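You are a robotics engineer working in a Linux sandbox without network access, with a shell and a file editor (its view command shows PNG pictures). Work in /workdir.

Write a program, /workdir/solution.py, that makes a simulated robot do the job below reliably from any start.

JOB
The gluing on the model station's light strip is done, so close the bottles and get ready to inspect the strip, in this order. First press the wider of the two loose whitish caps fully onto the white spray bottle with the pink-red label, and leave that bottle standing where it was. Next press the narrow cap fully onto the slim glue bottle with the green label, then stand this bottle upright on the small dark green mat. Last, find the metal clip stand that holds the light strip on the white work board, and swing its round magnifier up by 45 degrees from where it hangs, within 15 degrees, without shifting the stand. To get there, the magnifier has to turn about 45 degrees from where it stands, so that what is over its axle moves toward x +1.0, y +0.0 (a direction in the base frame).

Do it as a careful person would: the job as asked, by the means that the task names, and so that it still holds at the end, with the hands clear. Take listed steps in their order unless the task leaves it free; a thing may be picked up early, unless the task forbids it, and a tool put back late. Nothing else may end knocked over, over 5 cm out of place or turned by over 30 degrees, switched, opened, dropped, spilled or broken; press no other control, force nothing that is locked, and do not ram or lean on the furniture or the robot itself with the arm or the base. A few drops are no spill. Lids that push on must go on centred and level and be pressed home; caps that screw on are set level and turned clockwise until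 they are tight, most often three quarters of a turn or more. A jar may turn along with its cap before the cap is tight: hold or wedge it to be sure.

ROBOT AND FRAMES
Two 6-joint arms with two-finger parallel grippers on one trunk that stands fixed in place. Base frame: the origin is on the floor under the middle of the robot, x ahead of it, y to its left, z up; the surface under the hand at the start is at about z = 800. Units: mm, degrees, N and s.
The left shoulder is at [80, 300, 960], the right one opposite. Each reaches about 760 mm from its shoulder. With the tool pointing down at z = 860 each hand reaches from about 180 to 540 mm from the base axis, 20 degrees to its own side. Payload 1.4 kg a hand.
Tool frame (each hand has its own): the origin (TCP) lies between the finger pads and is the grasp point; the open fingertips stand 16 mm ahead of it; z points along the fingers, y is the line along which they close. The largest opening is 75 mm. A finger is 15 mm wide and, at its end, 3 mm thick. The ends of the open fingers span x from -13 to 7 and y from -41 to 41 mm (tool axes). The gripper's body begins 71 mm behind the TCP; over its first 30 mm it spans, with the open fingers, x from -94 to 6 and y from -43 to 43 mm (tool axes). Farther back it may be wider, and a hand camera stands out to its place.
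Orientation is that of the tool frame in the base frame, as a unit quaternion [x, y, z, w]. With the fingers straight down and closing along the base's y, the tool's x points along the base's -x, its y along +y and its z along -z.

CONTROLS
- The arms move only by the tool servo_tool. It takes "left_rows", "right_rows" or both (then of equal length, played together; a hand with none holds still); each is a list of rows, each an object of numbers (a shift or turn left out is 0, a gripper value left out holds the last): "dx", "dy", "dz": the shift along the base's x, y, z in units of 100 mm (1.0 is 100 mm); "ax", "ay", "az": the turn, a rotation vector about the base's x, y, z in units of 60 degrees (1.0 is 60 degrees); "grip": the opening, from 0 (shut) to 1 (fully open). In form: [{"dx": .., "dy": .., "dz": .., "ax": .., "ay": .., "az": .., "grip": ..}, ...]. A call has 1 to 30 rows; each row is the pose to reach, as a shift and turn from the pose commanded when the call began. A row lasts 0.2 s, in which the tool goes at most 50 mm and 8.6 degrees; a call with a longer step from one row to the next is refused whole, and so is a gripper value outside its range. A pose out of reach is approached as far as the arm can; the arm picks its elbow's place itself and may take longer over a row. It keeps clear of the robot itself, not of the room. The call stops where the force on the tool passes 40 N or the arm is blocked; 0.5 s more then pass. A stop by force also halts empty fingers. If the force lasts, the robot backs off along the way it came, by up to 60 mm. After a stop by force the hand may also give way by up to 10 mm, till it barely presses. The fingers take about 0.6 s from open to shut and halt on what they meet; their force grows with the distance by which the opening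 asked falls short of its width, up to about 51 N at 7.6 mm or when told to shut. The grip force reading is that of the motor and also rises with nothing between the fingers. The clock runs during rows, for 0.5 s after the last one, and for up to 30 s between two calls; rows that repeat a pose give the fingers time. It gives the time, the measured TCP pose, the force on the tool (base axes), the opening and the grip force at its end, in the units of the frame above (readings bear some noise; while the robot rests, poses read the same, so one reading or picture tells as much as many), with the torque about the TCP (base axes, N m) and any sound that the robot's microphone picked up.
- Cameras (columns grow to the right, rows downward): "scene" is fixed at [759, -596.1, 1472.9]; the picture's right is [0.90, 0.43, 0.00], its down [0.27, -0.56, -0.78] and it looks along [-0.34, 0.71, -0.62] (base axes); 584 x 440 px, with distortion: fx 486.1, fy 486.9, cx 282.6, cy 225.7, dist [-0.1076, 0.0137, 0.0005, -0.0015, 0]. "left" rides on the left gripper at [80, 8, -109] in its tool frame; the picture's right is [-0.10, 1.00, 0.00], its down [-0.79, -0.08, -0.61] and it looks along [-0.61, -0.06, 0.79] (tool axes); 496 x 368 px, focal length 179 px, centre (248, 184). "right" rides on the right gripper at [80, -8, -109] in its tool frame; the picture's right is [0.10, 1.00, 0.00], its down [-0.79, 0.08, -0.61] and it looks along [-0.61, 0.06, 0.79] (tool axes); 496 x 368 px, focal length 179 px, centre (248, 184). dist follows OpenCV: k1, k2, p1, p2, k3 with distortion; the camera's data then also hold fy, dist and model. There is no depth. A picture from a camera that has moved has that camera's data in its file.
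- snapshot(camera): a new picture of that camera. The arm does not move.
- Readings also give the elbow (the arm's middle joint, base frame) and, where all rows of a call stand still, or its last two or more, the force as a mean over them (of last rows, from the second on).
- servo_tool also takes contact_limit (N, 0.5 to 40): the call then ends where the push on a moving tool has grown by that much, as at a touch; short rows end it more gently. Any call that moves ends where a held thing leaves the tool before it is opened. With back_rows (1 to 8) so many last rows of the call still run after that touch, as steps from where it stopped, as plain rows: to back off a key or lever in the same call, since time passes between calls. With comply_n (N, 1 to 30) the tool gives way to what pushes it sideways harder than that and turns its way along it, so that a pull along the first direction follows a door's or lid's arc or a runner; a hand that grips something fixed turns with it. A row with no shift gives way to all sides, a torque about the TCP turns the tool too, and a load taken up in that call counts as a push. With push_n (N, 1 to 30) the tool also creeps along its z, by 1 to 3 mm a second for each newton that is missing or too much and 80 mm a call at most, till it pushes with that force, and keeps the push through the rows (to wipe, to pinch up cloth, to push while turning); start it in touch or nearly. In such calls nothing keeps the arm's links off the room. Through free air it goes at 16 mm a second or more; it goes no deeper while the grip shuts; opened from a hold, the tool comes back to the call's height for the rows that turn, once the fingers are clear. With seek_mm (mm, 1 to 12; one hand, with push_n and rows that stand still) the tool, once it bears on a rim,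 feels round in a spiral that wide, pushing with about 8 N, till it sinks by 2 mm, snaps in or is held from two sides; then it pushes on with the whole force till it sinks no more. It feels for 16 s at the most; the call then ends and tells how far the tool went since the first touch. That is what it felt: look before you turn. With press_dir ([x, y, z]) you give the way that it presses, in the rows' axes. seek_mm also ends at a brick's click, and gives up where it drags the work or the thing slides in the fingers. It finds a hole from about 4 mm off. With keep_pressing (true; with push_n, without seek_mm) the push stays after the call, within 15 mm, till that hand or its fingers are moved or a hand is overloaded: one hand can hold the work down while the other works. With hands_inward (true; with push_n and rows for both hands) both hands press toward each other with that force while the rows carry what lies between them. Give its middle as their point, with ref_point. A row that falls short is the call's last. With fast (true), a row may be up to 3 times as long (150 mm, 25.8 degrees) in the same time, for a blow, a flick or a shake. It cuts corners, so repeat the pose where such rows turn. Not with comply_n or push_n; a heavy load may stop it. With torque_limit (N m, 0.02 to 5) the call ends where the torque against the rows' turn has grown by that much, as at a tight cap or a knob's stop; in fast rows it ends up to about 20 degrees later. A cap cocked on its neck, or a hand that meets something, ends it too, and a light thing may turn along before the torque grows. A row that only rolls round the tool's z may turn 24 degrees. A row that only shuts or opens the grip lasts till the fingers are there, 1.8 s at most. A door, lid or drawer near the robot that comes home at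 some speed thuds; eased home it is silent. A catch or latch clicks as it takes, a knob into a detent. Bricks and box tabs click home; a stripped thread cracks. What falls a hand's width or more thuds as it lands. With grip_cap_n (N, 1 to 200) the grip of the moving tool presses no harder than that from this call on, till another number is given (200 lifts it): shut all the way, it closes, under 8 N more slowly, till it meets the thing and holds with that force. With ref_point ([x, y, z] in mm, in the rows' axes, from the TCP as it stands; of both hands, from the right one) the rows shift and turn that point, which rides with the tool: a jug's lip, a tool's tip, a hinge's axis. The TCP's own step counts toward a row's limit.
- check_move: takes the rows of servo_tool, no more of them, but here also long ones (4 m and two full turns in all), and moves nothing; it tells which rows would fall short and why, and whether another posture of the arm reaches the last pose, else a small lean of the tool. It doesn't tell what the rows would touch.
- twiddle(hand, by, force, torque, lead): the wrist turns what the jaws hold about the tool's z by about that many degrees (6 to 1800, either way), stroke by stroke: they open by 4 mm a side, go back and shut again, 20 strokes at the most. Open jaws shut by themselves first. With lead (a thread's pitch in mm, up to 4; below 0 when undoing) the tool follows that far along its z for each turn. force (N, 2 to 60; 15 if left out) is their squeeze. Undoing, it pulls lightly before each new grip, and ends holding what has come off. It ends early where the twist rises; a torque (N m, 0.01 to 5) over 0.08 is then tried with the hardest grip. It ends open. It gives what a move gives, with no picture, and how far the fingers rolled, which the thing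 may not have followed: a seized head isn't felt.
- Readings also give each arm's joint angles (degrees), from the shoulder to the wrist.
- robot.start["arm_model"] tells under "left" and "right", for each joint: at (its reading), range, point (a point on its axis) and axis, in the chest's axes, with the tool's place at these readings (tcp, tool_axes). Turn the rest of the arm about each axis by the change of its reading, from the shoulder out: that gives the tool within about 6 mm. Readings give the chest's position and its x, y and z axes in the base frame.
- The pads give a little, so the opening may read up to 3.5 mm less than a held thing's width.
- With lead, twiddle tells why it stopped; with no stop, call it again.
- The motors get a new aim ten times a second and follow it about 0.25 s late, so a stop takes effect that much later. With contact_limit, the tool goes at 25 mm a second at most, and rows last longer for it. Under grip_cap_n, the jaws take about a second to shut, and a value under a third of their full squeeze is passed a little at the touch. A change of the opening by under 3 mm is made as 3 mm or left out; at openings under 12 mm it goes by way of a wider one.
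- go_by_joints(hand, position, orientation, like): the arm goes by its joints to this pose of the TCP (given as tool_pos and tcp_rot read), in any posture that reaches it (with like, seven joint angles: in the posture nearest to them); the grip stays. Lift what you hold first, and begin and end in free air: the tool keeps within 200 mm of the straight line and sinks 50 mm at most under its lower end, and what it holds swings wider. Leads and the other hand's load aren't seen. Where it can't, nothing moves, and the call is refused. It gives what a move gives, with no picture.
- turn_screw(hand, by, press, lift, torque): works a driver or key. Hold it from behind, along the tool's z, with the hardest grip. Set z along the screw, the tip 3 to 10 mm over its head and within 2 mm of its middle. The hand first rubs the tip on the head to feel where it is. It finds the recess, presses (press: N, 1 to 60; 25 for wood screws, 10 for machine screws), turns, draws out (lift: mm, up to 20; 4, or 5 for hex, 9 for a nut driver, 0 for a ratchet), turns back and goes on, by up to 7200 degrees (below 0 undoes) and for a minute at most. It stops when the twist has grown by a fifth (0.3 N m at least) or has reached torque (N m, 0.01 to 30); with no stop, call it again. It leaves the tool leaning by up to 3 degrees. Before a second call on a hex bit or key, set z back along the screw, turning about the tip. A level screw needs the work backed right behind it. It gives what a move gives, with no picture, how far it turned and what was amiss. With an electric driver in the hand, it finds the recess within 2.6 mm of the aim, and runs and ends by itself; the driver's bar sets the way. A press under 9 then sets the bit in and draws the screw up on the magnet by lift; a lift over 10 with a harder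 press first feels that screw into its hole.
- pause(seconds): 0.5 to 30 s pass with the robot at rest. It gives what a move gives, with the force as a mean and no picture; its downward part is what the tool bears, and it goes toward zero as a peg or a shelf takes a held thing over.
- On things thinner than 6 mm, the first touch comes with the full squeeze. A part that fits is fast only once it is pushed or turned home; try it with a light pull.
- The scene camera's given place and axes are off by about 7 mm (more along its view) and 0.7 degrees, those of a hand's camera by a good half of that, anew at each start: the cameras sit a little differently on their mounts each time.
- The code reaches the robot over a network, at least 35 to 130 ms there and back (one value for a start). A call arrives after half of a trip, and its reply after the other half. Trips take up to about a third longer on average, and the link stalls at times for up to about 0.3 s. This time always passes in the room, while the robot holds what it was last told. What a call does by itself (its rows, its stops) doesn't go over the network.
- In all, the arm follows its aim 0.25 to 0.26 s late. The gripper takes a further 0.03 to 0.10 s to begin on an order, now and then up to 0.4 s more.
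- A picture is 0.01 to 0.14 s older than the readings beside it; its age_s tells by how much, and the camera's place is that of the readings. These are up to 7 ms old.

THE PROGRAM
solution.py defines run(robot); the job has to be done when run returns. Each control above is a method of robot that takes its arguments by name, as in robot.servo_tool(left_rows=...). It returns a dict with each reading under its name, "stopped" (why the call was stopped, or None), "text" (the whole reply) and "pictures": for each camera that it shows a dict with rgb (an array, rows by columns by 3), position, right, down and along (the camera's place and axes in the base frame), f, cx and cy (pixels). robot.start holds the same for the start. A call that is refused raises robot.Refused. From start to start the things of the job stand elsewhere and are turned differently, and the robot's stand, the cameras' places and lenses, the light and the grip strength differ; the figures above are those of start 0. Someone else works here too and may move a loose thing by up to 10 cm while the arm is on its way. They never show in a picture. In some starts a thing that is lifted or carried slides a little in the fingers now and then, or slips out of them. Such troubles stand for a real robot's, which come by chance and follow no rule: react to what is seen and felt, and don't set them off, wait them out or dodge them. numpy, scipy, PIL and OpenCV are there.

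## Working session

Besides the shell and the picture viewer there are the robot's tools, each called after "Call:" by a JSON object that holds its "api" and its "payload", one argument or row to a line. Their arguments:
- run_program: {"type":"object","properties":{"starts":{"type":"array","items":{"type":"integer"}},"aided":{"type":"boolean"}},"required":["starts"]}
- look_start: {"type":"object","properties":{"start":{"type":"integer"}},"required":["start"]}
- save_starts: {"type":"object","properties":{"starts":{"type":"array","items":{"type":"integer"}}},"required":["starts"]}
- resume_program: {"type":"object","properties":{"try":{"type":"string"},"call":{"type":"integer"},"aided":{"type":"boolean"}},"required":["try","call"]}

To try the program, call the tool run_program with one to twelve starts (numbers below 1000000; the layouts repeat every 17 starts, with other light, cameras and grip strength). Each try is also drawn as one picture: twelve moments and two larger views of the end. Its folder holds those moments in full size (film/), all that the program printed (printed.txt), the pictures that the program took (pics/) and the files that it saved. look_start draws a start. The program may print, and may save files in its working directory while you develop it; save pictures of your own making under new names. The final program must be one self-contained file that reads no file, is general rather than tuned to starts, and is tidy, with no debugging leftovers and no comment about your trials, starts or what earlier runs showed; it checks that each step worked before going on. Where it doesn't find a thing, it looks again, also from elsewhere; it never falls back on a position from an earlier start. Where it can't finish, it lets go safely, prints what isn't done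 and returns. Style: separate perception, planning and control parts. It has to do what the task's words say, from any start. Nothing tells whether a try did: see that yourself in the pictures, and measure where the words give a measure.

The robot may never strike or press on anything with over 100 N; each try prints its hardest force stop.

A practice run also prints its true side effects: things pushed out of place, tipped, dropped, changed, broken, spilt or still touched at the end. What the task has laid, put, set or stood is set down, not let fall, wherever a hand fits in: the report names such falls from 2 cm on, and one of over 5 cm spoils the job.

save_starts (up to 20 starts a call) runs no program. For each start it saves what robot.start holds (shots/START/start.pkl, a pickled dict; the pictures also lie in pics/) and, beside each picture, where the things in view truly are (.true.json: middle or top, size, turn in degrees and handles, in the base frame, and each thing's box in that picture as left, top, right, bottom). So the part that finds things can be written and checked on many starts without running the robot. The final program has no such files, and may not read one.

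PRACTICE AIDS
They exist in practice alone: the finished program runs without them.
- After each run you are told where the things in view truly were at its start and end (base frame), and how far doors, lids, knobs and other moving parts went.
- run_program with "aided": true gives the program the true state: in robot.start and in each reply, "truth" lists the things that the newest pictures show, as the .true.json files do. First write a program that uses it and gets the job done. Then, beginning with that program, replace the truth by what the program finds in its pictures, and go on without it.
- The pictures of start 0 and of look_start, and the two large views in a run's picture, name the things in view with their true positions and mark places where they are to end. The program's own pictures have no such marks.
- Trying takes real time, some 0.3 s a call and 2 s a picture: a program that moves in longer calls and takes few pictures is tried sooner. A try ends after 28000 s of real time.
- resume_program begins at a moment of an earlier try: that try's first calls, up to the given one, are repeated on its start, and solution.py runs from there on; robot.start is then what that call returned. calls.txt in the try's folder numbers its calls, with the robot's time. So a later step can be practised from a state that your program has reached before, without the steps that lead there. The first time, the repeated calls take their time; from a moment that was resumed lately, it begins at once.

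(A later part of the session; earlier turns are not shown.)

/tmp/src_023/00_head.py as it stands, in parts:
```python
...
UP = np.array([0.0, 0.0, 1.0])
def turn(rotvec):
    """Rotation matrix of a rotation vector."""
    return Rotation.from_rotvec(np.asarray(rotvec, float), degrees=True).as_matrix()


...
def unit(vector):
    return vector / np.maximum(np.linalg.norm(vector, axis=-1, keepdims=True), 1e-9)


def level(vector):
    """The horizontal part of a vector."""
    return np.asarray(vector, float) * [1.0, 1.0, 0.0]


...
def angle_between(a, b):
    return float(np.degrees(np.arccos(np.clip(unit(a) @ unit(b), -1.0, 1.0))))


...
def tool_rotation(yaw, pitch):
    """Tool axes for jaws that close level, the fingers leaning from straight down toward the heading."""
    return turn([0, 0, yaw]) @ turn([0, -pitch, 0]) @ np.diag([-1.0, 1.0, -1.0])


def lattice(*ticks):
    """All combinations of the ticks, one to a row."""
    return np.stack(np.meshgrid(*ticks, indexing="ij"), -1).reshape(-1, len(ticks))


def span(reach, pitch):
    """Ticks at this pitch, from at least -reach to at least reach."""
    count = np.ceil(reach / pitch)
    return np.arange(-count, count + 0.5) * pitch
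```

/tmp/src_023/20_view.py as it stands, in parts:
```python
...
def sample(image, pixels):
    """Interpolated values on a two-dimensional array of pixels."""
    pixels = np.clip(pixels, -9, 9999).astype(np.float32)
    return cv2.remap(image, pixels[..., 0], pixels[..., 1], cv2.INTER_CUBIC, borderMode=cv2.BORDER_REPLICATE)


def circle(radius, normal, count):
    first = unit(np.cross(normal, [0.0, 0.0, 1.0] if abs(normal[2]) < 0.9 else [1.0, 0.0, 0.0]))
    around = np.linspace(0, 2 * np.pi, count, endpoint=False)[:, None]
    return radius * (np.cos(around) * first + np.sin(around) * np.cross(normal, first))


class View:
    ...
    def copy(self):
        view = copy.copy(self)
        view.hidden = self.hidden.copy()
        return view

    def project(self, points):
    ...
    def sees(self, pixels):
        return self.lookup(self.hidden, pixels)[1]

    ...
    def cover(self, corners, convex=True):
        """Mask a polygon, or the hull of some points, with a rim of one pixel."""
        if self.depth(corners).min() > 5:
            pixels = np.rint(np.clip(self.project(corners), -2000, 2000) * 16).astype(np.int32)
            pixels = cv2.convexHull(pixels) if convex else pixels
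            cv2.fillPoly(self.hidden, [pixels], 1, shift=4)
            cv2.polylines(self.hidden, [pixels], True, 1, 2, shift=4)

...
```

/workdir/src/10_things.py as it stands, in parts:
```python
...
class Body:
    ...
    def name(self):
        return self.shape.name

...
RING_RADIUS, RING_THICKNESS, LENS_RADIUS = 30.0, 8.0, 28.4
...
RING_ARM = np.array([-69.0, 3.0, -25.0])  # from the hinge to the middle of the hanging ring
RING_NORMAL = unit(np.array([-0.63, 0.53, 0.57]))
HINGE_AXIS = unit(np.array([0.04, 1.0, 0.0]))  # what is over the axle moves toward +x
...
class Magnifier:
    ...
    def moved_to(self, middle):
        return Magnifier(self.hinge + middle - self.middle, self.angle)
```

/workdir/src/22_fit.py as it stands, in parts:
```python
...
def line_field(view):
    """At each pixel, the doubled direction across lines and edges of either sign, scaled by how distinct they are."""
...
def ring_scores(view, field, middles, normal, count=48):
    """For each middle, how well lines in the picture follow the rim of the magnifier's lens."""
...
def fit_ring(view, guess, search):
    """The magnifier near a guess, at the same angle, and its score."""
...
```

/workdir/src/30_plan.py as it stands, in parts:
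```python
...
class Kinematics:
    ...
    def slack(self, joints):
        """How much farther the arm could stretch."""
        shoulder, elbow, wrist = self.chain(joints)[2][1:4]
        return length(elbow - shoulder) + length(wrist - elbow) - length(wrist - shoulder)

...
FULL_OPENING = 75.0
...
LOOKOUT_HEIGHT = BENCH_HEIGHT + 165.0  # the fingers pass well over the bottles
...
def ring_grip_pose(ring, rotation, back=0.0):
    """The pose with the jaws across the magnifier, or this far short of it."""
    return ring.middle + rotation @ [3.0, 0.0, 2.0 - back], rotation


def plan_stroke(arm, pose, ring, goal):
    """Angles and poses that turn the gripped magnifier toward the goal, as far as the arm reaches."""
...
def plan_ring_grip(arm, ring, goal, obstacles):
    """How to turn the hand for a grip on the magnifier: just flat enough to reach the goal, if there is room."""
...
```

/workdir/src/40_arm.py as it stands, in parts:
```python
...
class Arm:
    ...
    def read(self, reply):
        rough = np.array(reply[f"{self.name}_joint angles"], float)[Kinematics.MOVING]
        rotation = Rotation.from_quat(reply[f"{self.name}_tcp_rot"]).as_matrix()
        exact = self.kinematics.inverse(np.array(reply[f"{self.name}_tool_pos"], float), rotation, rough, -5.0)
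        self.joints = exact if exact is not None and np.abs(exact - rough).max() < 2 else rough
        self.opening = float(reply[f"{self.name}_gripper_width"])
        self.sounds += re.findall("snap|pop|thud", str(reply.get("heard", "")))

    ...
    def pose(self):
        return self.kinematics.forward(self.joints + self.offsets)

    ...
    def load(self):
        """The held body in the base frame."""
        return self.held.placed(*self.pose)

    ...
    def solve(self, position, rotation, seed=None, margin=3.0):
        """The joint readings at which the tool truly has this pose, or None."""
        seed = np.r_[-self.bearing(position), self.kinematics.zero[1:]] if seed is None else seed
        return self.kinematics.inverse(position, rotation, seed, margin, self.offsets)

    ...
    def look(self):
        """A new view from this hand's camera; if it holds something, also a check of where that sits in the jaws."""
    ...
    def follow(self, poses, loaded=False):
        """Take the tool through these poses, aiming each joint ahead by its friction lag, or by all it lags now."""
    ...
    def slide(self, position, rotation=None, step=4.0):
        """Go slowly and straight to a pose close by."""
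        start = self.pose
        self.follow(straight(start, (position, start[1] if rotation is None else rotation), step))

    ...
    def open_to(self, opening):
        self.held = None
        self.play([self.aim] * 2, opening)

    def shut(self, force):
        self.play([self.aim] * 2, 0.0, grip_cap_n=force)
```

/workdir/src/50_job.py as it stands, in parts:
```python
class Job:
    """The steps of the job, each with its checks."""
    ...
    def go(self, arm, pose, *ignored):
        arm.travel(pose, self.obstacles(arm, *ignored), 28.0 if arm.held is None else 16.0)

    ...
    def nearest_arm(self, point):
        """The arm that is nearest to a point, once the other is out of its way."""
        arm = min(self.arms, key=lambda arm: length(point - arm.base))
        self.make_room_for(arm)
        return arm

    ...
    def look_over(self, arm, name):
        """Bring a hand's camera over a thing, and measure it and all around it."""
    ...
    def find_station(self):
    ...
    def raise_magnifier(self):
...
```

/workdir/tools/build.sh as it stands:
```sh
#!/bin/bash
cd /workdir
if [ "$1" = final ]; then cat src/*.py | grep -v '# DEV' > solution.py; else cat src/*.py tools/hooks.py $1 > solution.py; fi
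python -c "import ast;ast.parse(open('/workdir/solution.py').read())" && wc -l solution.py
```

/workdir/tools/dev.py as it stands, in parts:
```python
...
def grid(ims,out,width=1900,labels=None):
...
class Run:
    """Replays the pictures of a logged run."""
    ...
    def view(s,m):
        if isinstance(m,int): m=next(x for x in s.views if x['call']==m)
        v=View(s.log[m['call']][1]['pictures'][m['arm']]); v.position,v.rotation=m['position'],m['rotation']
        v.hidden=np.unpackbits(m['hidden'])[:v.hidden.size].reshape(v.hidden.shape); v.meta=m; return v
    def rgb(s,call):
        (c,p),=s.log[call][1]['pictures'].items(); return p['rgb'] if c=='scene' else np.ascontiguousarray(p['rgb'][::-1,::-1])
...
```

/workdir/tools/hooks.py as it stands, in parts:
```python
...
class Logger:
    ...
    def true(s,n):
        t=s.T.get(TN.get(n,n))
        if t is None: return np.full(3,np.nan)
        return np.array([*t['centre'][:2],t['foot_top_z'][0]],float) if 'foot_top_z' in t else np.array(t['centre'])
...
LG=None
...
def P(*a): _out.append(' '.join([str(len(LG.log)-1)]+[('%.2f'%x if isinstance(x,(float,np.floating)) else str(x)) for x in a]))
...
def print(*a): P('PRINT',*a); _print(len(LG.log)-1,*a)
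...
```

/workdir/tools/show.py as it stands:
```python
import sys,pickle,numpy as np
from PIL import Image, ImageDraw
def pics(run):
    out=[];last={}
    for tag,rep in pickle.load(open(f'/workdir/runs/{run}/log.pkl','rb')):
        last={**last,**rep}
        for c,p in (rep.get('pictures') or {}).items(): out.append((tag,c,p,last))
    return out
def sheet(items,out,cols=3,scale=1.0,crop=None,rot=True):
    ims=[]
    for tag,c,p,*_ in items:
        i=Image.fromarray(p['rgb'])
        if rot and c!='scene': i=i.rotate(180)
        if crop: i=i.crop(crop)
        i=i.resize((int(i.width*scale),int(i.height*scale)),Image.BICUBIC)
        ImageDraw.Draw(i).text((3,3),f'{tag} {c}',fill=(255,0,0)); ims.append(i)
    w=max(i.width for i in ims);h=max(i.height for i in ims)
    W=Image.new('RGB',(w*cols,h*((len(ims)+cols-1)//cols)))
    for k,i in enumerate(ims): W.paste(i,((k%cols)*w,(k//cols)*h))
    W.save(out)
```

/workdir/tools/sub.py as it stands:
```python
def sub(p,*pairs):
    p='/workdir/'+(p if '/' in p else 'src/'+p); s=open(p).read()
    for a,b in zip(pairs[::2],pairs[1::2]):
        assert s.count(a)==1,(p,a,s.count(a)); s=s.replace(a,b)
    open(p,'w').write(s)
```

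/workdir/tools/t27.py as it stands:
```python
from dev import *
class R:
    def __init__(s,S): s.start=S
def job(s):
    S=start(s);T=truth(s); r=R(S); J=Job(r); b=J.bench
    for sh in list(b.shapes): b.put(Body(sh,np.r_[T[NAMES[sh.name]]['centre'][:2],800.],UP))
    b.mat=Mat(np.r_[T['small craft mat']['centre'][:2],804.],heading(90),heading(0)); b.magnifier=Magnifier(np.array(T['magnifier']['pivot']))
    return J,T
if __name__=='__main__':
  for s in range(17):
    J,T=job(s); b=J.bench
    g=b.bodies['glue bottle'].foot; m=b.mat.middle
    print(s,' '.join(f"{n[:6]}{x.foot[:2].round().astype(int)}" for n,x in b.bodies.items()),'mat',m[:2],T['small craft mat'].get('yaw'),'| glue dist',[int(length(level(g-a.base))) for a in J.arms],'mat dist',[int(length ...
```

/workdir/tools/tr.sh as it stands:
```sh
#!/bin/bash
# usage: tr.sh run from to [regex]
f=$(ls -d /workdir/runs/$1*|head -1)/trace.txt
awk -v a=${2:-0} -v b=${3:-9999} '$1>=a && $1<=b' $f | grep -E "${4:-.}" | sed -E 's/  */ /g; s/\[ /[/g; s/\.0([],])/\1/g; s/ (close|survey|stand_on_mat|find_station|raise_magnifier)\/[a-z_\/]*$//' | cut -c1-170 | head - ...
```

```bash
cd /workdir && cat > tools/t32.py <<'E'
import sys; sys.path.insert(0,'/workdir/tools')
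from t27 import *
for d in sorted(glob.glob(f'/workdir/runs/{sys.argv[1]}*')):
    r=Run(os.path.basename(d)); J=Job(R(r.log[0][1])); a=J.arms[0]
    m=[m for m in r.views if 'swing' in m['tag']]
    if not m: continue
    a.offsets=m[-1]['offsets']; est=np.array(m[-1]['T']['magnifier']['centre']); g=None; s=''; first=None
    for k,(tag,rep) in enumerate(r.log):
        if 'swing' in tag and 'left_joint angles' in rep:
            a.read(rep); T={t['name']:t for t in rep.get('truth') or []}
            if 'magnifier' not in T: continue
            c=np.array(T['magnifier']['centre']); 
            if a.opening<62:
                if g is None:
                    if first is None: first=a.pose[0]+a.pose[1]@[-3,0,-2]-c; ring=c+first
                    g=(ring-a.pose[0])@a.pose[1]
                ring=a.pose[0]+a.pose[1]@g
            elif g is not None:
                g=None; s+=' | %2.0f %s'%(T['magnifier']['now'],(ring-first-c).round(0).astype(int))
    print(r.name[1:],s,'true end',(c-est).round(0))
E
python tools/t32.py 02[34]
```

```text
23_start19  | 31 [-1  4  6] | 39 [0 5 7] true end [ 2. -5. 49.]
23_start24  | 13 [-3  1  3] | 31 [-5  4  8] | 40 [-6  6 12] true end [  8. -10.  50.]
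23_start26  | 23 [-1  2  3] | 41 [-1  5  4] true end [ 1. -4. 51.]
23_start29  | 39 [-4  4  1] | 45 [-5  3  1] true end [ 6. -2. 56.]
23_start30  | 28 [-2  3  0] | 45 [-3  3  1] true end [ 3. -3. 55.]
23_start31  | 20 [-2  4  3] | 43 [-4  5  7] true end [ 7. -4. 53.]
23_start32  | 14 [0 3 1] | 34 [-1  5  2] | 44 [-3  3  3] true end [ 6. -1. 54.]
23_start35  | 26 [-5  3  4] | 42 [-6  4  6] true end [ 9. -5. 52.]
24_start20  |  4 [-5  5  6] | 13 [-10  10  11] | 25 [-13  15  20] | 34 [-14  21  29] true end [ 24. -21.  43.]
24_start23  | 19 [-2  2  4] | 39 [-4  5 11] true end [ 7. -5. 49.]
24_start24  | 13 [-2  2  3] | 33 [-5  3  7] | 42 [-5  4  9] true end [ 4. -8. 52.]
24_start27  | 32 [-5  6  6] | 40 [-7  7  7] true end [ 8. -7. 50.]
24_start33  | 10 [1 3 1] | 26 [1 6 2] | 43 [-1  5  4] true end [ 6. -3. 53.]
24_start36  | 32 [-3  4  4] | 39 [-4  4  5] true end [ 2. -5. 49.]
24_start41  | 13 [-3  2  3] | 32 [-8  5  9] | 42 [-10   7  12] true end [ 11. -11.  52.]
24_start44  | 33 [-5  5  3] | 42 [-6  5  4] true end [ 6. -4. 52.]
```

```bash
cd /workdir && ls runs/024_start20/film | head -20; cat > tools/t33.py <<'E'
import sys; sys.path.insert(0,'/workdir/tools')
from dev import *
ims=[]
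r=Run('024_start20'); ms=[m for m in r.views if 'raise_magnifier' in m['tag'] and 'swing' not in m['tag']]
sc=[m for m in r.views if m['arm']=='scene'][0]; v=r.view(sc); p=v.project(np.array([740,36,850.])).astype(int)
ims.append(cv2.resize(r.rgb(sc['call'])[p[1]-45:p[1]+45,p[0]-55:p[0]+45],None,fx=5,fy=5,interpolation=cv2.INTER_CUBIC))
for m in ms: ims.append(cv2.resize(r.rgb(m['call'])[120:270,160:330],None,fx=3,fy=3,interpolation=cv2.INTER_CUBIC))
grid(ims,'view/a.png',1700)
E
python tools/t33.py
```

```text
00_0s.png
01_14s.png
02_45s.png
03_64s.png
04_82s.png
05_100s.png
06_113s.png
07_134s.png
08_161s.png
09_191s.png
10_228s.png
11_253s.png
```

View /workdir/view/a.png

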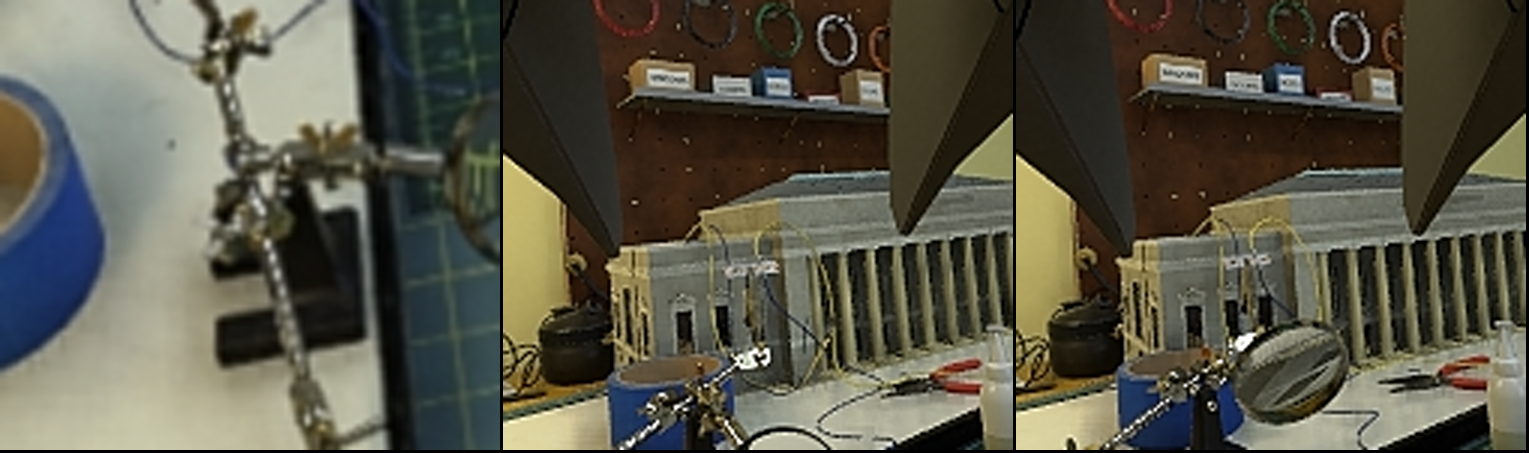

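```bash
cd /workdir && cat tools/e10.py; python - <<'E'
import pickle,glob,numpy as np
for d in sorted(glob.glob('/workdir/runs/02[34]*')):
    L=pickle.load(open(d+'/log.pkl','rb')); p=L[0][1]['pictures']['scene']; print(d[-2:],np.round(p['position']).astype(int).tolist(),int(p['f']),end='; ')
E
```

```text
def do(self):
    for arm in self.arms: arm.slide(level(arm.pose[0]) + LOOKOUT_HEIGHT * UP, tool_rotation(0, 10), step=20.0)
    self.find_station(); self.raise_magnifier()
Job.do=do
19 [750, 355, 1653] 550; 20 [644, 646, 1530] 550; 23 [766, 369, 1670] 538; 24 [889, 497, 1474] 550; 26 [822, -640, 1886] 550; 27 [701, -381, 1632] 419; 29 [716, -413, 1600] 446; 30 [836, -209, 1658] 427; 31 [812, -425, 1603] 416; 32 [603, 470, 1665] 550; 33 [694, -568, 1567] 433; 35 [852, -478, 1490] 459; 20 [644, 646, 1530] 550; 23 [766, 369, 1670] 538; 24 [889, 497, 1474] 550; 27 [701, -381, 1632] 419; 33 [694, -568, 1567] 433; 36 [803, 205, 1686] 534; 38 [515, 571, 1638] 550; 41 [1109, -297, 1382] 455; 43 [817, -529, 1468] 431; 44 [869, -249, 1580] 411; 
```

```bash
cd /workdir && cat > tools/e11.py <<'E'

def peek(arm,ring,tag):
    v=arm.look(); true=LG.T['magnifier']; r=Magnifier(ring.hinge,true['now']).moved_to(ring.middle)
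    f,s=fit_ring.__closure__[1].cell_contents(v,r,15.0) if False else fit_ring(v,r,15.0)
    P('PEEK',tag,'pitch %.0f slack %.0f'%(angle_between(arm.pose[1][:,2],-UP),arm.kinematics.slack(arm.joints)),'ang',true['now'],'err',f.middle-true['centre'],'score',s,'in tool',(f.middle-arm.pose[0])@arm.pose[1])
    return f
def swing(self, arm, ring, goal):
    obstacles = self.obstacles(arm)
    rotation = plan_ring_grip(arm, ring, goal, obstacles)
    self.go(arm, ring_grip_pose(ring, rotation, 65.0))
    ring=peek(arm,ring,'b65'); arm.slide(*ring_grip_pose(ring, rotation, 35)); ring=peek(arm,ring,'b35')
    for a in (8,16,24,32,0):
        pose=ring_grip_pose(ring, turn(HINGE_AXIS*a)@rotation, 35)
        j=arm.solve(*pose)
        if j is None or arm.kinematics.slack(j)<8: continue
        arm.slide(*pose); peek(arm,ring,'rehearse %d'%a)
    for back in (18,0):
        arm.slide(*ring_grip_pose(ring, rotation, back)); ring=peek(arm,ring,'b%d'%back)
    for _ in range(4):
        arm.shut(self.RING_GRIP)
        peek(arm,ring,'shut')
        gripped = (ring.middle - arm.pose[0]) @ arm.pose[1]
        for angle, pose in plan_stroke(arm, arm.pose, ring, goal):
            arm.follow([pose], loaded=True)
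            ring = Magnifier(ring.hinge, angle)
        ring = ring.moved_to(arm.pose[0] + arm.pose[1] @ gripped)
        peek(arm,ring,'end')
        arm.open_to(FULL_OPENING)
        peek(arm,ring,'released')
        if abs(goal - ring.angle) < 5:
            break
        arm.slide(*ring_grip_pose(ring, plan_ring_grip(arm, ring, goal, obstacles)), step=6.0)
        peek(arm,ring,'regrip')
    arm.slide(*ring_grip_pose(ring, turn(10 * -arm.pose[1][:, 1]) @ arm.pose[1], 65.0), step=8.0)
    peek(arm,ring,'back')
Job.swing=swing
def do(self):
    for arm in self.arms: arm.slide(level(arm.pose[0]) + LOOKOUT_HEIGHT * UP, tool_rotation(0, 10), step=20.0)
    self.find_station(); self.look_over(self.nearest_arm(np.array([400,300,800])),'glue bottle'); self.raise_magnifier()
Job.do=do
E
bash tools/build.sh tools/e11.py
```

```text
1764 solution.py
```

Call:
{"api": "run_program", "payload": {
  "starts": [20,41],
  "aided": true
}}

```text
start 20: the program ran to its end; ended at 44 s after 22 calls; force stops 0; side effects: none; picture: runs/025_start20/film.png
truly, at the start (base frame, mm): glue activator bottle middle [384.0, -147.0, 852.0], turned -154.0 degrees; instant glue bottle middle [574.0, 111.0, 847.0], turned 36.0 degrees; small craft mat middle [654.0, -122.0, 803.0], turned -90.0 degrees; magnifier middle [669.0, 35.0, 856.0], turned to -0.2 degrees (shut -5.0, open 95.0); spray cap middle [500.0, -210.0, 814.0], turned -90.0 degrees; activator spray button middle [384.0, -147.0, 915.0], slid to -0.0 (shut 0.0, open 5.0); glue cap middle [490.0, 130.0, 811.0], turned -90.0 degrees; notched model roof middle [670.0, 300.0, 810.0], turned -84.0 degrees; pliers handle middle [744.0, -214.0, 828.0], turned to 34.0 degrees (shut 0.0, open 50.0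); spare clamp pin middle [729.0, 119.0, 851.0], turned to -0.0 degrees (shut -50.0, open 50.0); spare-clamp wing nut middle [739.0, 119.0, 863.0], turned to -0.0 degrees (shut -180.0, open 90.0); long-nose pliers middle [782.0, -221.0, 828.0], turned 63.0 degrees; yellow strip lead middle [765.0, -151.0, 881.0]; blue strip lead middle [754.0, -88.0, 846.0]; solder reel middle [801.0, 391.0, 815.0], turned -70.0 degrees; magnifier wing nut middle [725.0, 31.0, 886.0], turned to 0.0 degrees (shut -180.0, open 90.0)
truly, at the end (base frame, mm): glue activator bottle middle [384.0, -147.0, 852.0], turned -154.0 degrees; instant glue bottle middle [574.0, 111.0, 847.0], turned 36.0 degrees; small craft mat middle [654.0, -122.0, 803.0], turned -90.0 degrees; magnifier middle [669.0, 35.0, 856.0], turned to -0.2 degrees (shut -5.0, open 95.0); glue cap middle [490.0, 130.0, 811.0], turned -90.0 degrees; magnifier wing nut middle [725.0, 31.0, 886.0], turned to 0.0 degrees (shut -180.0, open 90.0); spare clamp pin middle [729.0, 119.0, 851.0], turned to -0.0 degrees (shut -50.0, open 50.0); spare-clamp wing nut middle [739.0, 119.0, 863.0], turned to -0.0 degrees (shut -180.0, open 90.0); stand cross bar middle [750.0, 47.0, 876.0], turned to -0.0 degrees (shut -60.0, open 60.0); bar wing nut middle [763.0, 54.0, 879.0], turned to -0.0 degrees (shut -180.0, open 90.0); clip wing nut middle [747.0, -13.0, 895.0], turned to 0.0 degrees (shut -180.0, open 90.0); helping-hands stand middle [750.0, 36.0, 851.0], turned -91.0 degrees; clip arm middle [764.0, -24.0, 921.0], turned to -0.0 degrees (shut -60.0, open 60.0); crocodile clip middle [774.0, -26.0, 927.0], turned to -0.1 degrees (shut 0.0, open 26.0); wired light strip middle [776.0, -32.0, 947.0], turned -97.0 degrees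; notched model roof middle [670.0, 300.0, 810.0], turned -84.0 degrees
truly, parts that move: magnifier turns from -5 (shut) to 95 (open) degrees: -0.2 at the start, -0.2 to -0.2 on the way, -0.2 at the end; activator spray button slides from 0 (shut) to 5 (open) mm: -0 at the start, -0 to -0 on the way, -0 at the end; pliers handle turns from 0 (shut) to 50 (open) degrees: 34 at the start, 34 to 34 on the way, 34 at the end; spare clamp pin turns from -50 (shut) to 50 (open) degrees: -0 at the start, -0 to -0 on the way, -0 at the end; spare-clamp wing nut turns from -180 (shut) to 90 (open) degrees: -0 at the start, -0 to -0 on the way, -0 at the end; magnifier wing nut turns from -180 (shut) to 90 (open) degrees: 0 at the start, 0 to 0 on the way, 0 at the end; stand cross bar turns from -60 (shut) to 60 (open) degrees: -0 at the start, -0 to -0 on the way, -0 at the end; clip wing nut turns from -180 (shut) to 90 (open) degrees: 0 at the start, 0 to 0 on the way, 0 at the end
22 Traceback (most recent call last):
  File "solution.py", line 1719, in run
    JOB=Job(LG); JOB.do()
                 ~~~~~~^^
  File "solution.py", line 1763, in do
    self.find_station(); self.look_over(self.nearest_arm(np.array([400,300,800])),'glue bottle'); self.raise_magnifier()
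                                                                                                  ~~~~~~~~~~~~~~~~~~~~^^
  File "solution.py", line 1594, in raise_magnifier
    self.swing(arm, ring, SWING + SWING_SLACK * np.sign(SWING - ring.angle))
    ~~~~~~~~~~^^^^^^^^^^^^^^^^^^^^^^^^^^^^^^^^^^^^^^^^^^^^^^^^^^^^^^^^^^^^^^
  File "solution.py", line 1733, in swing
    rotation = plan_ring_grip(arm, ring, goal, obstacles)
  File "solution.py", line 997, in plan_ring_grip
    raise Setback("the magnifier is out of reach")
<run_path>.Setback: the magnifier is out of reach

start 41: the program ran to its end; ended at 95 s after 72 calls; force stops 0; side effects: none; picture: runs/025_start41/film.png
truly, at the start (base frame, mm): glue activator bottle middle [506.0, 77.0, 852.0], turned 122.0 degrees; instant glue bottle middle [443.0, 177.0, 847.0], turned -102.0 degrees; small craft mat middle [654.0, -22.0, 803.0], turned -90.0 degrees; magnifier middle [669.0, 135.0, 856.0], turned to -0.2 degrees (shut -5.0, open 95.0); glue cap middle [490.0, 230.0, 811.0], turned -90.0 degrees; spray cap middle [500.0, -110.0, 814.0], turned -90.0 degrees; activator spray button middle [506.0, 77.0, 915.0], slid to -0.0 (shut 0.0, open 5.0); notched model roof middle [670.0, 400.0, 810.0], turned -84.0 degrees; spare clamp pin middle [729.0, 219.0, 851.0], turned to -0.0 degrees (shut -50.0, open 50.0); spare-clamp wing nut middle [739.0, 219.0, 863.0], turned to -0.0 degrees (shut -180.0, open 90.0); model entrance steps middle [630.0, 560.0, 806.0], turned -86.0 degrees; magnifier wing nut middle [725.0, 131.0, 886.0], turned to 0.0 degrees (shut -180.0, open 90.0); model wall panel middle [510.0, -650.0, 801.0], turned -90.0 degrees; stand cross bar middle [750.0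, 147.0, 876.0], turned to -0.0 degrees (shut -60.0, open 60.0); helping-hands stand middle [750.0, 136.0, 851.0], turned -91.0 degrees; pliers handle middle [744.0, -114.0, 828.0], turned to 34.0 degrees (shut 0.0, open 50.0)
truly, at the end (base frame, mm): glue activator bottle middle [506.0, 77.0, 852.0], turned 122.0 degrees; instant glue bottle middle [443.0, 177.0, 847.0], turned -102.0 degrees; small craft mat middle [654.0, -22.0, 803.0], turned -90.0 degrees; magnifier middle [683.0, 120.0, 904.0], turned to 38.8 degrees (shut -5.0, open 95.0); activator spray button middle [506.0, 77.0, 915.0], slid to -0.0 (shut 0.0, open 5.0); glue cap middle [490.0, 230.0, 811.0], turned -90.0 degrees; spare clamp pin middle [730.0, 212.0, 851.0], turned to -0.0 degrees (shut -50.0, open 50.0); magnifier wing nut middle [746.0, 125.0, 893.0], turned to 0.0 degrees (shut -180.0, open 90.0); spare-clamp wing nut middle [740.0, 214.0, 863.0], turned to -0.0 degrees (shut -180.0, open 90.0); stand cross bar middle [761.0, 145.0, 876.0], turned to -0.2 degrees (shut -60.0, open 60.0); helping-hands stand middle [763.0, 134.0, 851.0], turned -82.0 degrees; clip arm middle [786.0, 77.0, 921.0], turned to -0.1 degrees (shut -60.0, open 60.0); crocodile clip middle [796.0, 76.0, 927.0], turned to -0.1 degrees (shut 0.0, open 26.0); wired light strip middle [800.0, 71.0, 947.0], turned -88.0 degrees; notched model roof middle [670.0, 400.0, 810.0], turned -84.0 degrees; blue strip lead middle [781.0, 10.0, 848.0]
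truly, parts that move: magnifier turns from -5 (shut) to 95 (open) degrees: -0.2 at the start, -0.2 to 38.8 on the way, 38.8 at the end; activator spray button slides from 0 (shut) to 5 (open) mm: -0 at the start, -0 to -0 on the way, -0 at the end; spare clamp pin turns from -50 (shut) to 50 (open) degrees: -0 at the start, -0 to -0 on the way, -0 at the end; spare-clamp wing nut turns from -180 (shut) to 90 (open) degrees: -0 at the start, -0 to -0 on the way, -0 at the end; magnifier wing nut turns from -180 (shut) to 90 (open) degrees: 0 at the start, 0 to 0 on the way, 0 at the end; stand cross bar turns from -60 (shut) to 60 (open) degrees: -0 at the start, -0.2 to -0 on the way, -0.2 at the end; pliers handle turns from 0 (shut) to 50 (open) degrees: 34 at the start, 34 to 34 on the way, 34 at the end; clip wing nut turns from -180 (shut) to 90 (open) degrees: 0 at the start, 0 to 0 on the way, 0 at the end
```

```bash
cd /workdir && for s in 20 41; do bash tools/tr.sh 025_start$s 0 999 'PEEK|swing [0-9]' 60; echo; done
```

```text
24 PEEK b65 pitch 59 slack 122 ang -0.20 err [3.6 5.5 -18.3] score 0.81 in tool [-11.5 5. 70.7]
26 PEEK b35 pitch 60 slack 94 ang -0.20 err [3.5 2.6 -15.5] score 0.83 in tool [-4.7 -1.7 33.6]
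28 PEEK rehearse 8 pitch 54 slack 64 ang -0.20 err [4.3 3.2 -16.1] score 0.78 in tool [-2.5 0.4 34.2]
30 PEEK rehearse 16 pitch 48 slack 31 ang -0.20 err [0.8 6.6 -13.4] score 0.88 in tool [-0.6 0.7 29. ]
32 PEEK rehearse 0 pitch 59 slack 93 ang -0.20 err [4.4 1.7 -14.3] score 0.85 in tool [-9.8 0. 32.5]
34 PEEK b18 pitch 60 slack 82 ang -0.20 err [2.4 2.8 -14.2] score 0.85 in tool [-1.6 -1.6 15.6]
36 PEEK b0 pitch 60 slack 71 ang -0.20 err [1.5 3.7 -13.4] score 0.83 in tool [-2. 0.2 -2.6]
38 PEEK shut pitch 60 slack 70 ang -0.20 err [4.1 1.3 -13. ] score 0.80 in tool [-4.3 -0.6 -0.5]
44 PEEK end pitch 47 slack 11 ang 14.10 err [2.9 0.5 -8.7] score 0.75 in tool [-7.1 -0.3 4.6]
46 PEEK released pitch 47 slack 10 ang 14.30 err [-5.1 7.6 -10.6] score 0.77 in tool [-0.6 2.1 -3.1]
48 PEEK regrip pitch 67 slack 85 ang 14.30 err [0.2 9.1 -18.2] score 0.71 in tool [0.4 6.6 2.2]
50 PEEK shut pitch 67 slack 85 ang 14.30 err [3.3 7.7 -17.8] score 0.70 in tool [-1.6 1.1 7.7]
57 PEEK end pitch 52 slack 9 ang 33.10 err [-1.9 2.5 -3.9] score 0.74 in tool [-9.2 -2. 8.4]
59 PEEK released pitch 52 slack 9 ang 33.10 err [-1.4 2.5 -3.8] score 0.72 in tool [-11.7 -2.3 8.3]
61 PEEK regrip pitch 58 slack 37 ang 33.10 err [-1.1 9.2 -7.8] score 0.79 in tool [-5.6 3.7 5.2]
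63 PEEK shut pitch 59 slack 39 ang 33.40 err [-1. 9.6 -8.7] score 0.85 in tool [-4.8 0.5 7.4]
66 PEEK end pitch 54 slack 11 ang 38.80 err [-5.4 8.6 -4. ] score 0.83 in tool [-4.5 0.5 6.8]
68 PEEK released pitch 54 slack 11 ang 38.80 err [-5.9 8.3 -3.8] score 0.76 in tool [-5. -0.6 6.5]
70 PEEK back pitch 62 slack 80 ang 38.80 err [-3.8 7.2 -12.9] score 0.60 in tool [4.7 5. 78. ]
72 swing 42.00 0.73 true 38.80
```

```bash
cd /workdir && cat > tools/t34.py <<'E'
import sys; sys.path.insert(0,'/workdir/tools')
from dev import *
def ms2(view,hinge,angles,reach=30):
    field=line_field(view); best=(None,-1)
    for pitch,n in((3.0,48),(0.75,96)):
        centre=hinge if best[0] is None else best[0].hinge; rr=reach if best[0] is None else 4.5
        angs=angles if best[0] is None else best[0].angle+span(3,0.75); allm=[]
        for angle in angs:
            ring=Magnifier(centre,angle); sh=lattice(span(rr,pitch),span(rr,pitch),[0.0])
            s=ring_scores(view,field,ring.middle+sh,ring.normal,n); allm.append(np.c_[sh,np.full(len(s),angle),s])
        A=np.vstack(allm); w=np.maximum(A[:,4]-(0.95 if n==96 else 0.999)*A[:,4].max(),0); x=w@A/w.sum(); best=Magnifier(centre+x[:3],x[3]),A[:,4].max()
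    return best
ims=[]
for d in sorted(glob.glob('/workdir/runs/02[2345]*')):
    r=Run(os.path.basename(d)); ms=[m for m in r.views if 'raise_magnifier' in m['tag'] and 'swing' not in m['tag'] or m['tag'].endswith('raise_magnifier/look')]
    if len(ms)<2: continue
    a,b=ms[0],ms[-1]; va,vb=r.view(a),r.view(b); ta,tb=a['T']['magnifier'],b['T']['magnifier']
    r0,s0=fit_ring(va,Magnifier(np.array(ta['pivot'])),35.0)
    t=time.time(); r1,s1=ms2(vb,r0.hinge,np.arange(-6,80,2.0))
    print(r.name[1:],'s %.2f %.2f'%(s0,s1),'ang %.1f true %.1f'%(r1.angle,tb['now']),'shift',(r1.hinge-r0.hinge)[:2].round(0),'true pivot',(np.array(tb['pivot'])-ta['pivot'])[:2],'ring',(np.array(tb['centre'])-Magnifier(np.array(ta['pivot']),tb['now']).middle)[:2].round(0),'%.1fs'%(time.time()-t))
    p=va.project(r0.hinge).astype(int)
    for v in (va,vb): ims.append(cv2.resize(np.clip(v.colour[max(p[1]-45,0):p[1]+25,p[0]-45:p[0]+35],0,255).astype(np.uint8)[::-1,::-1],None,fx=2.4,fy=2.4,interpolation=cv2.INTER_CUBIC))
grid(ims[8:40],'view/a.png',1600)
E
python tools/t34.py
```

```text
22_start12 s 0.63 0.75 ang 40.0 true 39.8 shift [-6. -0.] true pivot [2. 0.] ring [ 2. -3.] 0.2s
22_start17 s 0.57 0.76 ang 41.8 true 40.0 shift [-3. -3.] true pivot [ 4. -1.] ring [ 5. -6.] 0.2s
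22_start4 s 0.53 0.79 ang 42.0 true 40.4 shift [-10.   3.] true pivot [-4.  4.] ring [-3.  1.] 0.2s
22_start5 s 0.59 0.71 ang 48.0 true 43.0 shift [-14.   6.] true pivot [ 3. -1.] ring [ 2. -3.] 0.2s
23_start19 s 0.60 0.79 ang 40.7 true 39.0 shift [-6.  0.] true pivot [2. 0.] ring [ 2. -5.] 0.2s
23_start24 s 0.54 0.65 ang 42.1 true 40.5 shift [-0. -5.] true pivot [ 8. -1.] ring [  8. -10.] 0.2s
23_start26 s 0.57 0.72 ang 40.0 true 41.2 shift [-1. -5.] true pivot [0. 1.] ring [ 0. -4.] 0.2s
23_start29 s 0.67 0.69 ang 44.3 true 44.9 shift [-2. -2.] true pivot [ 4. -1.] ring [ 4. -2.] 0.2s
23_start30 s 0.63 0.66 ang 43.9 true 44.7 shift [-9. -1.] true pivot [1. 0.] ring [ 1. -3.] 0.2s
23_start31 s 0.58 0.69 ang 44.5 true 43.1 shift [-3.  1.] true pivot [ 5. -2.] ring [ 5. -4.] 0.2s
23_start32 s 0.60 0.69 ang 46.1 true 43.8 shift [-9.  7.] true pivot [4. 1.] ring [ 4. -1.] 0.2s
23_start35 s 0.54 0.72 ang 42.4 true 41.5 shift [-0. -3.] true pivot [ 8. -3.] ring [ 8. -5.] 0.2s
24_start20 s 0.67 0.76 ang 35.3 true 34.5 shift [ 15. -16.] true pivot [ 25. -13.] ring [ 26. -21.] 0.2s
24_start23 s 0.60 0.81 ang 40.5 true 39.3 shift [ 2. -2.] true pivot [ 7. -3.] ring [ 7. -5.] 0.2s
24_start24 s 0.54 0.70 ang 42.1 true 41.7 shift [-5. -3.] true pivot [ 3. -1.] ring [ 3. -8.] 0.2s
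24_start27 s 0.55 0.73 ang 42.0 true 40.4 shift [-1. -2.] true pivot [ 8. -3.] ring [ 8. -7.] 0.2s
24_start33 s 0.65 0.73 ang 43.7 true 43.1 shift [-1.  2.] true pivot [ 4. -1.] ring [ 4. -3.] 0.2s
24_start36 s 0.54 0.79 ang 40.1 true 39.4 shift [-3. -3.] true pivot [ 2. -2.] ring [ 2. -5.] 0.2s
24_start41 s 0.59 0.66 ang 39.8 true 41.6 shift [  9. -10.] true pivot [10. -2.] ring [ 10. -11.] 0.2s
24_start44 s 0.58 0.65 ang 41.9 true 42.2 shift [ 2. -3.] true pivot [ 5. -2.] ring [ 5. -4.] 0.2s
25_start41 s 0.61 0.78 ang 36.0 true 38.8 shift [ 18. -20.] true pivot [14. -4.] ring [ 14. -15.] 0.2s
```

View /workdir/view/a.png

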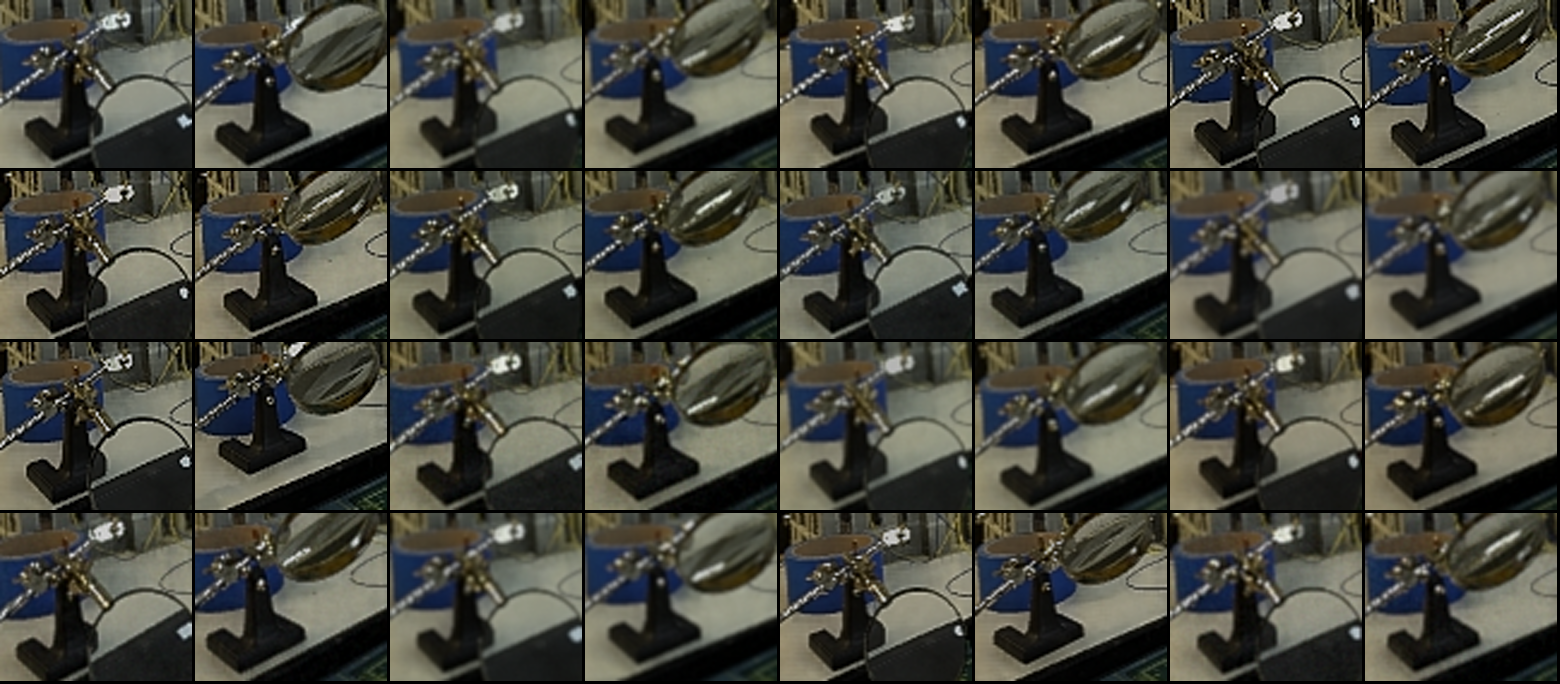

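```bash
cd /workdir && cat >> src/22_fit.py <<'E'


def measure_stand_shift(before, after, ring):
    """How far the stand's dark foot has slid between two views from one place, the first of which shows this ring."""
    before = before.copy()
    before.cover(ring.middle + circle(RING_RADIUS + 4, ring.normal, 16))
    points = ring.hinge + STAND_FOOT + lattice(span(32, 2.0), span(36, 2.0), [0.0])
    points = points[before.sees(before.project(points))]

    def pattern(view, shifts):
        tones = sample(np.log(view.colour.mean(-1) + 20), view.project(points + shifts[:, None]))
        return unit(tones - tones.mean(1, keepdims=True))

    shifts = lattice(span(36, 1.0), span(36, 1.0), [0.0])
    scores = pattern(after, shifts) @ pattern(before, np.zeros((1, 3)))[0]
    return shifts[scores.argmax()], float(scores.max())
E
python - <<'E'
import sys; sys.path.insert(0,'/workdir/tools')
from sub import sub
sub('10_things.py','RING_NORMAL = ','STAND_FOOT = np.array([12.0, 4.0, -52.0])  # from the hinge to the middle of the stand\'s foot\nRING_NORMAL = ')
E
cat > tools/t35.py <<'E'
import sys; sys.path.insert(0,'/workdir/tools')
from dev import *
E_=[]
for d in sorted(glob.glob('/workdir/runs/02[2345]*')):
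    r=Run(os.path.basename(d)); ms=[m for m in r.views if 'raise_magnifier' in m['tag'] and 'swing' not in m['tag'] or m['tag'].endswith('raise_magnifier/look')]
    if len(ms)<2: continue
    a,b=ms[0],ms[-1]; va,vb=r.view(a),r.view(b); ta,tb=a['T']['helping-hands stand'],b['T']['helping-hands stand']
    r0,s0=fit_ring(va,Magnifier(np.array(a['T']['magnifier']['pivot'])),35.0)
    t=time.time(); sh,s=measure_stand_shift(va,vb,r0); tr=np.array(tb['centre'])-ta['centre']; E_.append(sh-tr)
    print(r.name[1:],'%.2f'%s,sh[:2],'true',tr[:2],tb['yaw']-ta['yaw'],'err',(sh-tr)[:2],'%.1fs'%(time.time()-t))
print(np.mean(E_,0),np.std(E_,0))
E
python tools/t35.py
```

```text
22_start12 0.98 [2. 0.] true [2. 0.] 1.0 err [0. 0.] 0.4s
22_start17 0.98 [5. 0.] true [4. 0.] 3.0 err [1. 0.] 0.2s
22_start4 0.88 [1. 2.] true [-4.  4.] 1.0 err [ 5. -2.] 0.2s
22_start5 0.99 [ 5. -2.] true [ 3. -1.] 1.0 err [ 2. -1.] 0.2s
23_start19 0.97 [3. 1.] true [2. 0.] 3.0 err [1. 1.] 0.3s
23_start24 0.96 [6. 1.] true [7. 0.] 6.0 err [-1.  1.] 0.2s
23_start26 0.98 [2. 1.] true [0. 2.] 4.0 err [ 2. -1.] 0.2s
23_start29 0.97 [ 3. -3.] true [ 4. -1.] 0.0 err [-1. -2.] 0.2s
23_start30 0.96 [-1. -2.] true [1. 0.] 1.0 err [-2. -2.] 0.2s
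23_start31 0.99 [ 7. -2.] true [ 5. -2.] 1.0 err [2. 0.] 0.4s
23_start32 0.98 [6. 2.] true [4. 1.] 1.0 err [2. 1.] 0.2s
23_start35 0.99 [ 6. -5.] true [ 8. -3.] 1.0 err [-2. -2.] 0.2s
24_start20 0.83 [ 25. -10.] true [ 25. -12.] 6.0 err [0. 2.] 0.2s
24_start23 0.97 [ 8. -3.] true [ 7. -3.] 1.0 err [1. 0.] 0.3s
24_start24 0.98 [1. 0.] true [ 3. -1.] 5.0 err [-2.  1.] 0.4s
24_start27 0.95 [ 8. -1.] true [ 8. -2.] 3.0 err [0. 1.] 0.2s
24_start33 0.98 [5. 0.] true [4. 0.] 1.0 err [1. 0.] 0.2s
24_start36 0.99 [2. 0.] true [ 2. -1.] 2.0 err [0. 1.] 0.2s
24_start41 0.93 [8. 2.] true [9. 0.] 7.0 err [-1.  2.] 0.2s
24_start44 0.97 [6. 0.] true [ 5. -1.] 1.0 err [1. 1.] 0.3s
25_start41 0.92 [10. -4.] true [13. -2.] 9.0 err [-3. -2.] 0.2s
[ 0.29 -0.05  0.  ] [1.8  1.33 0.  ]
```

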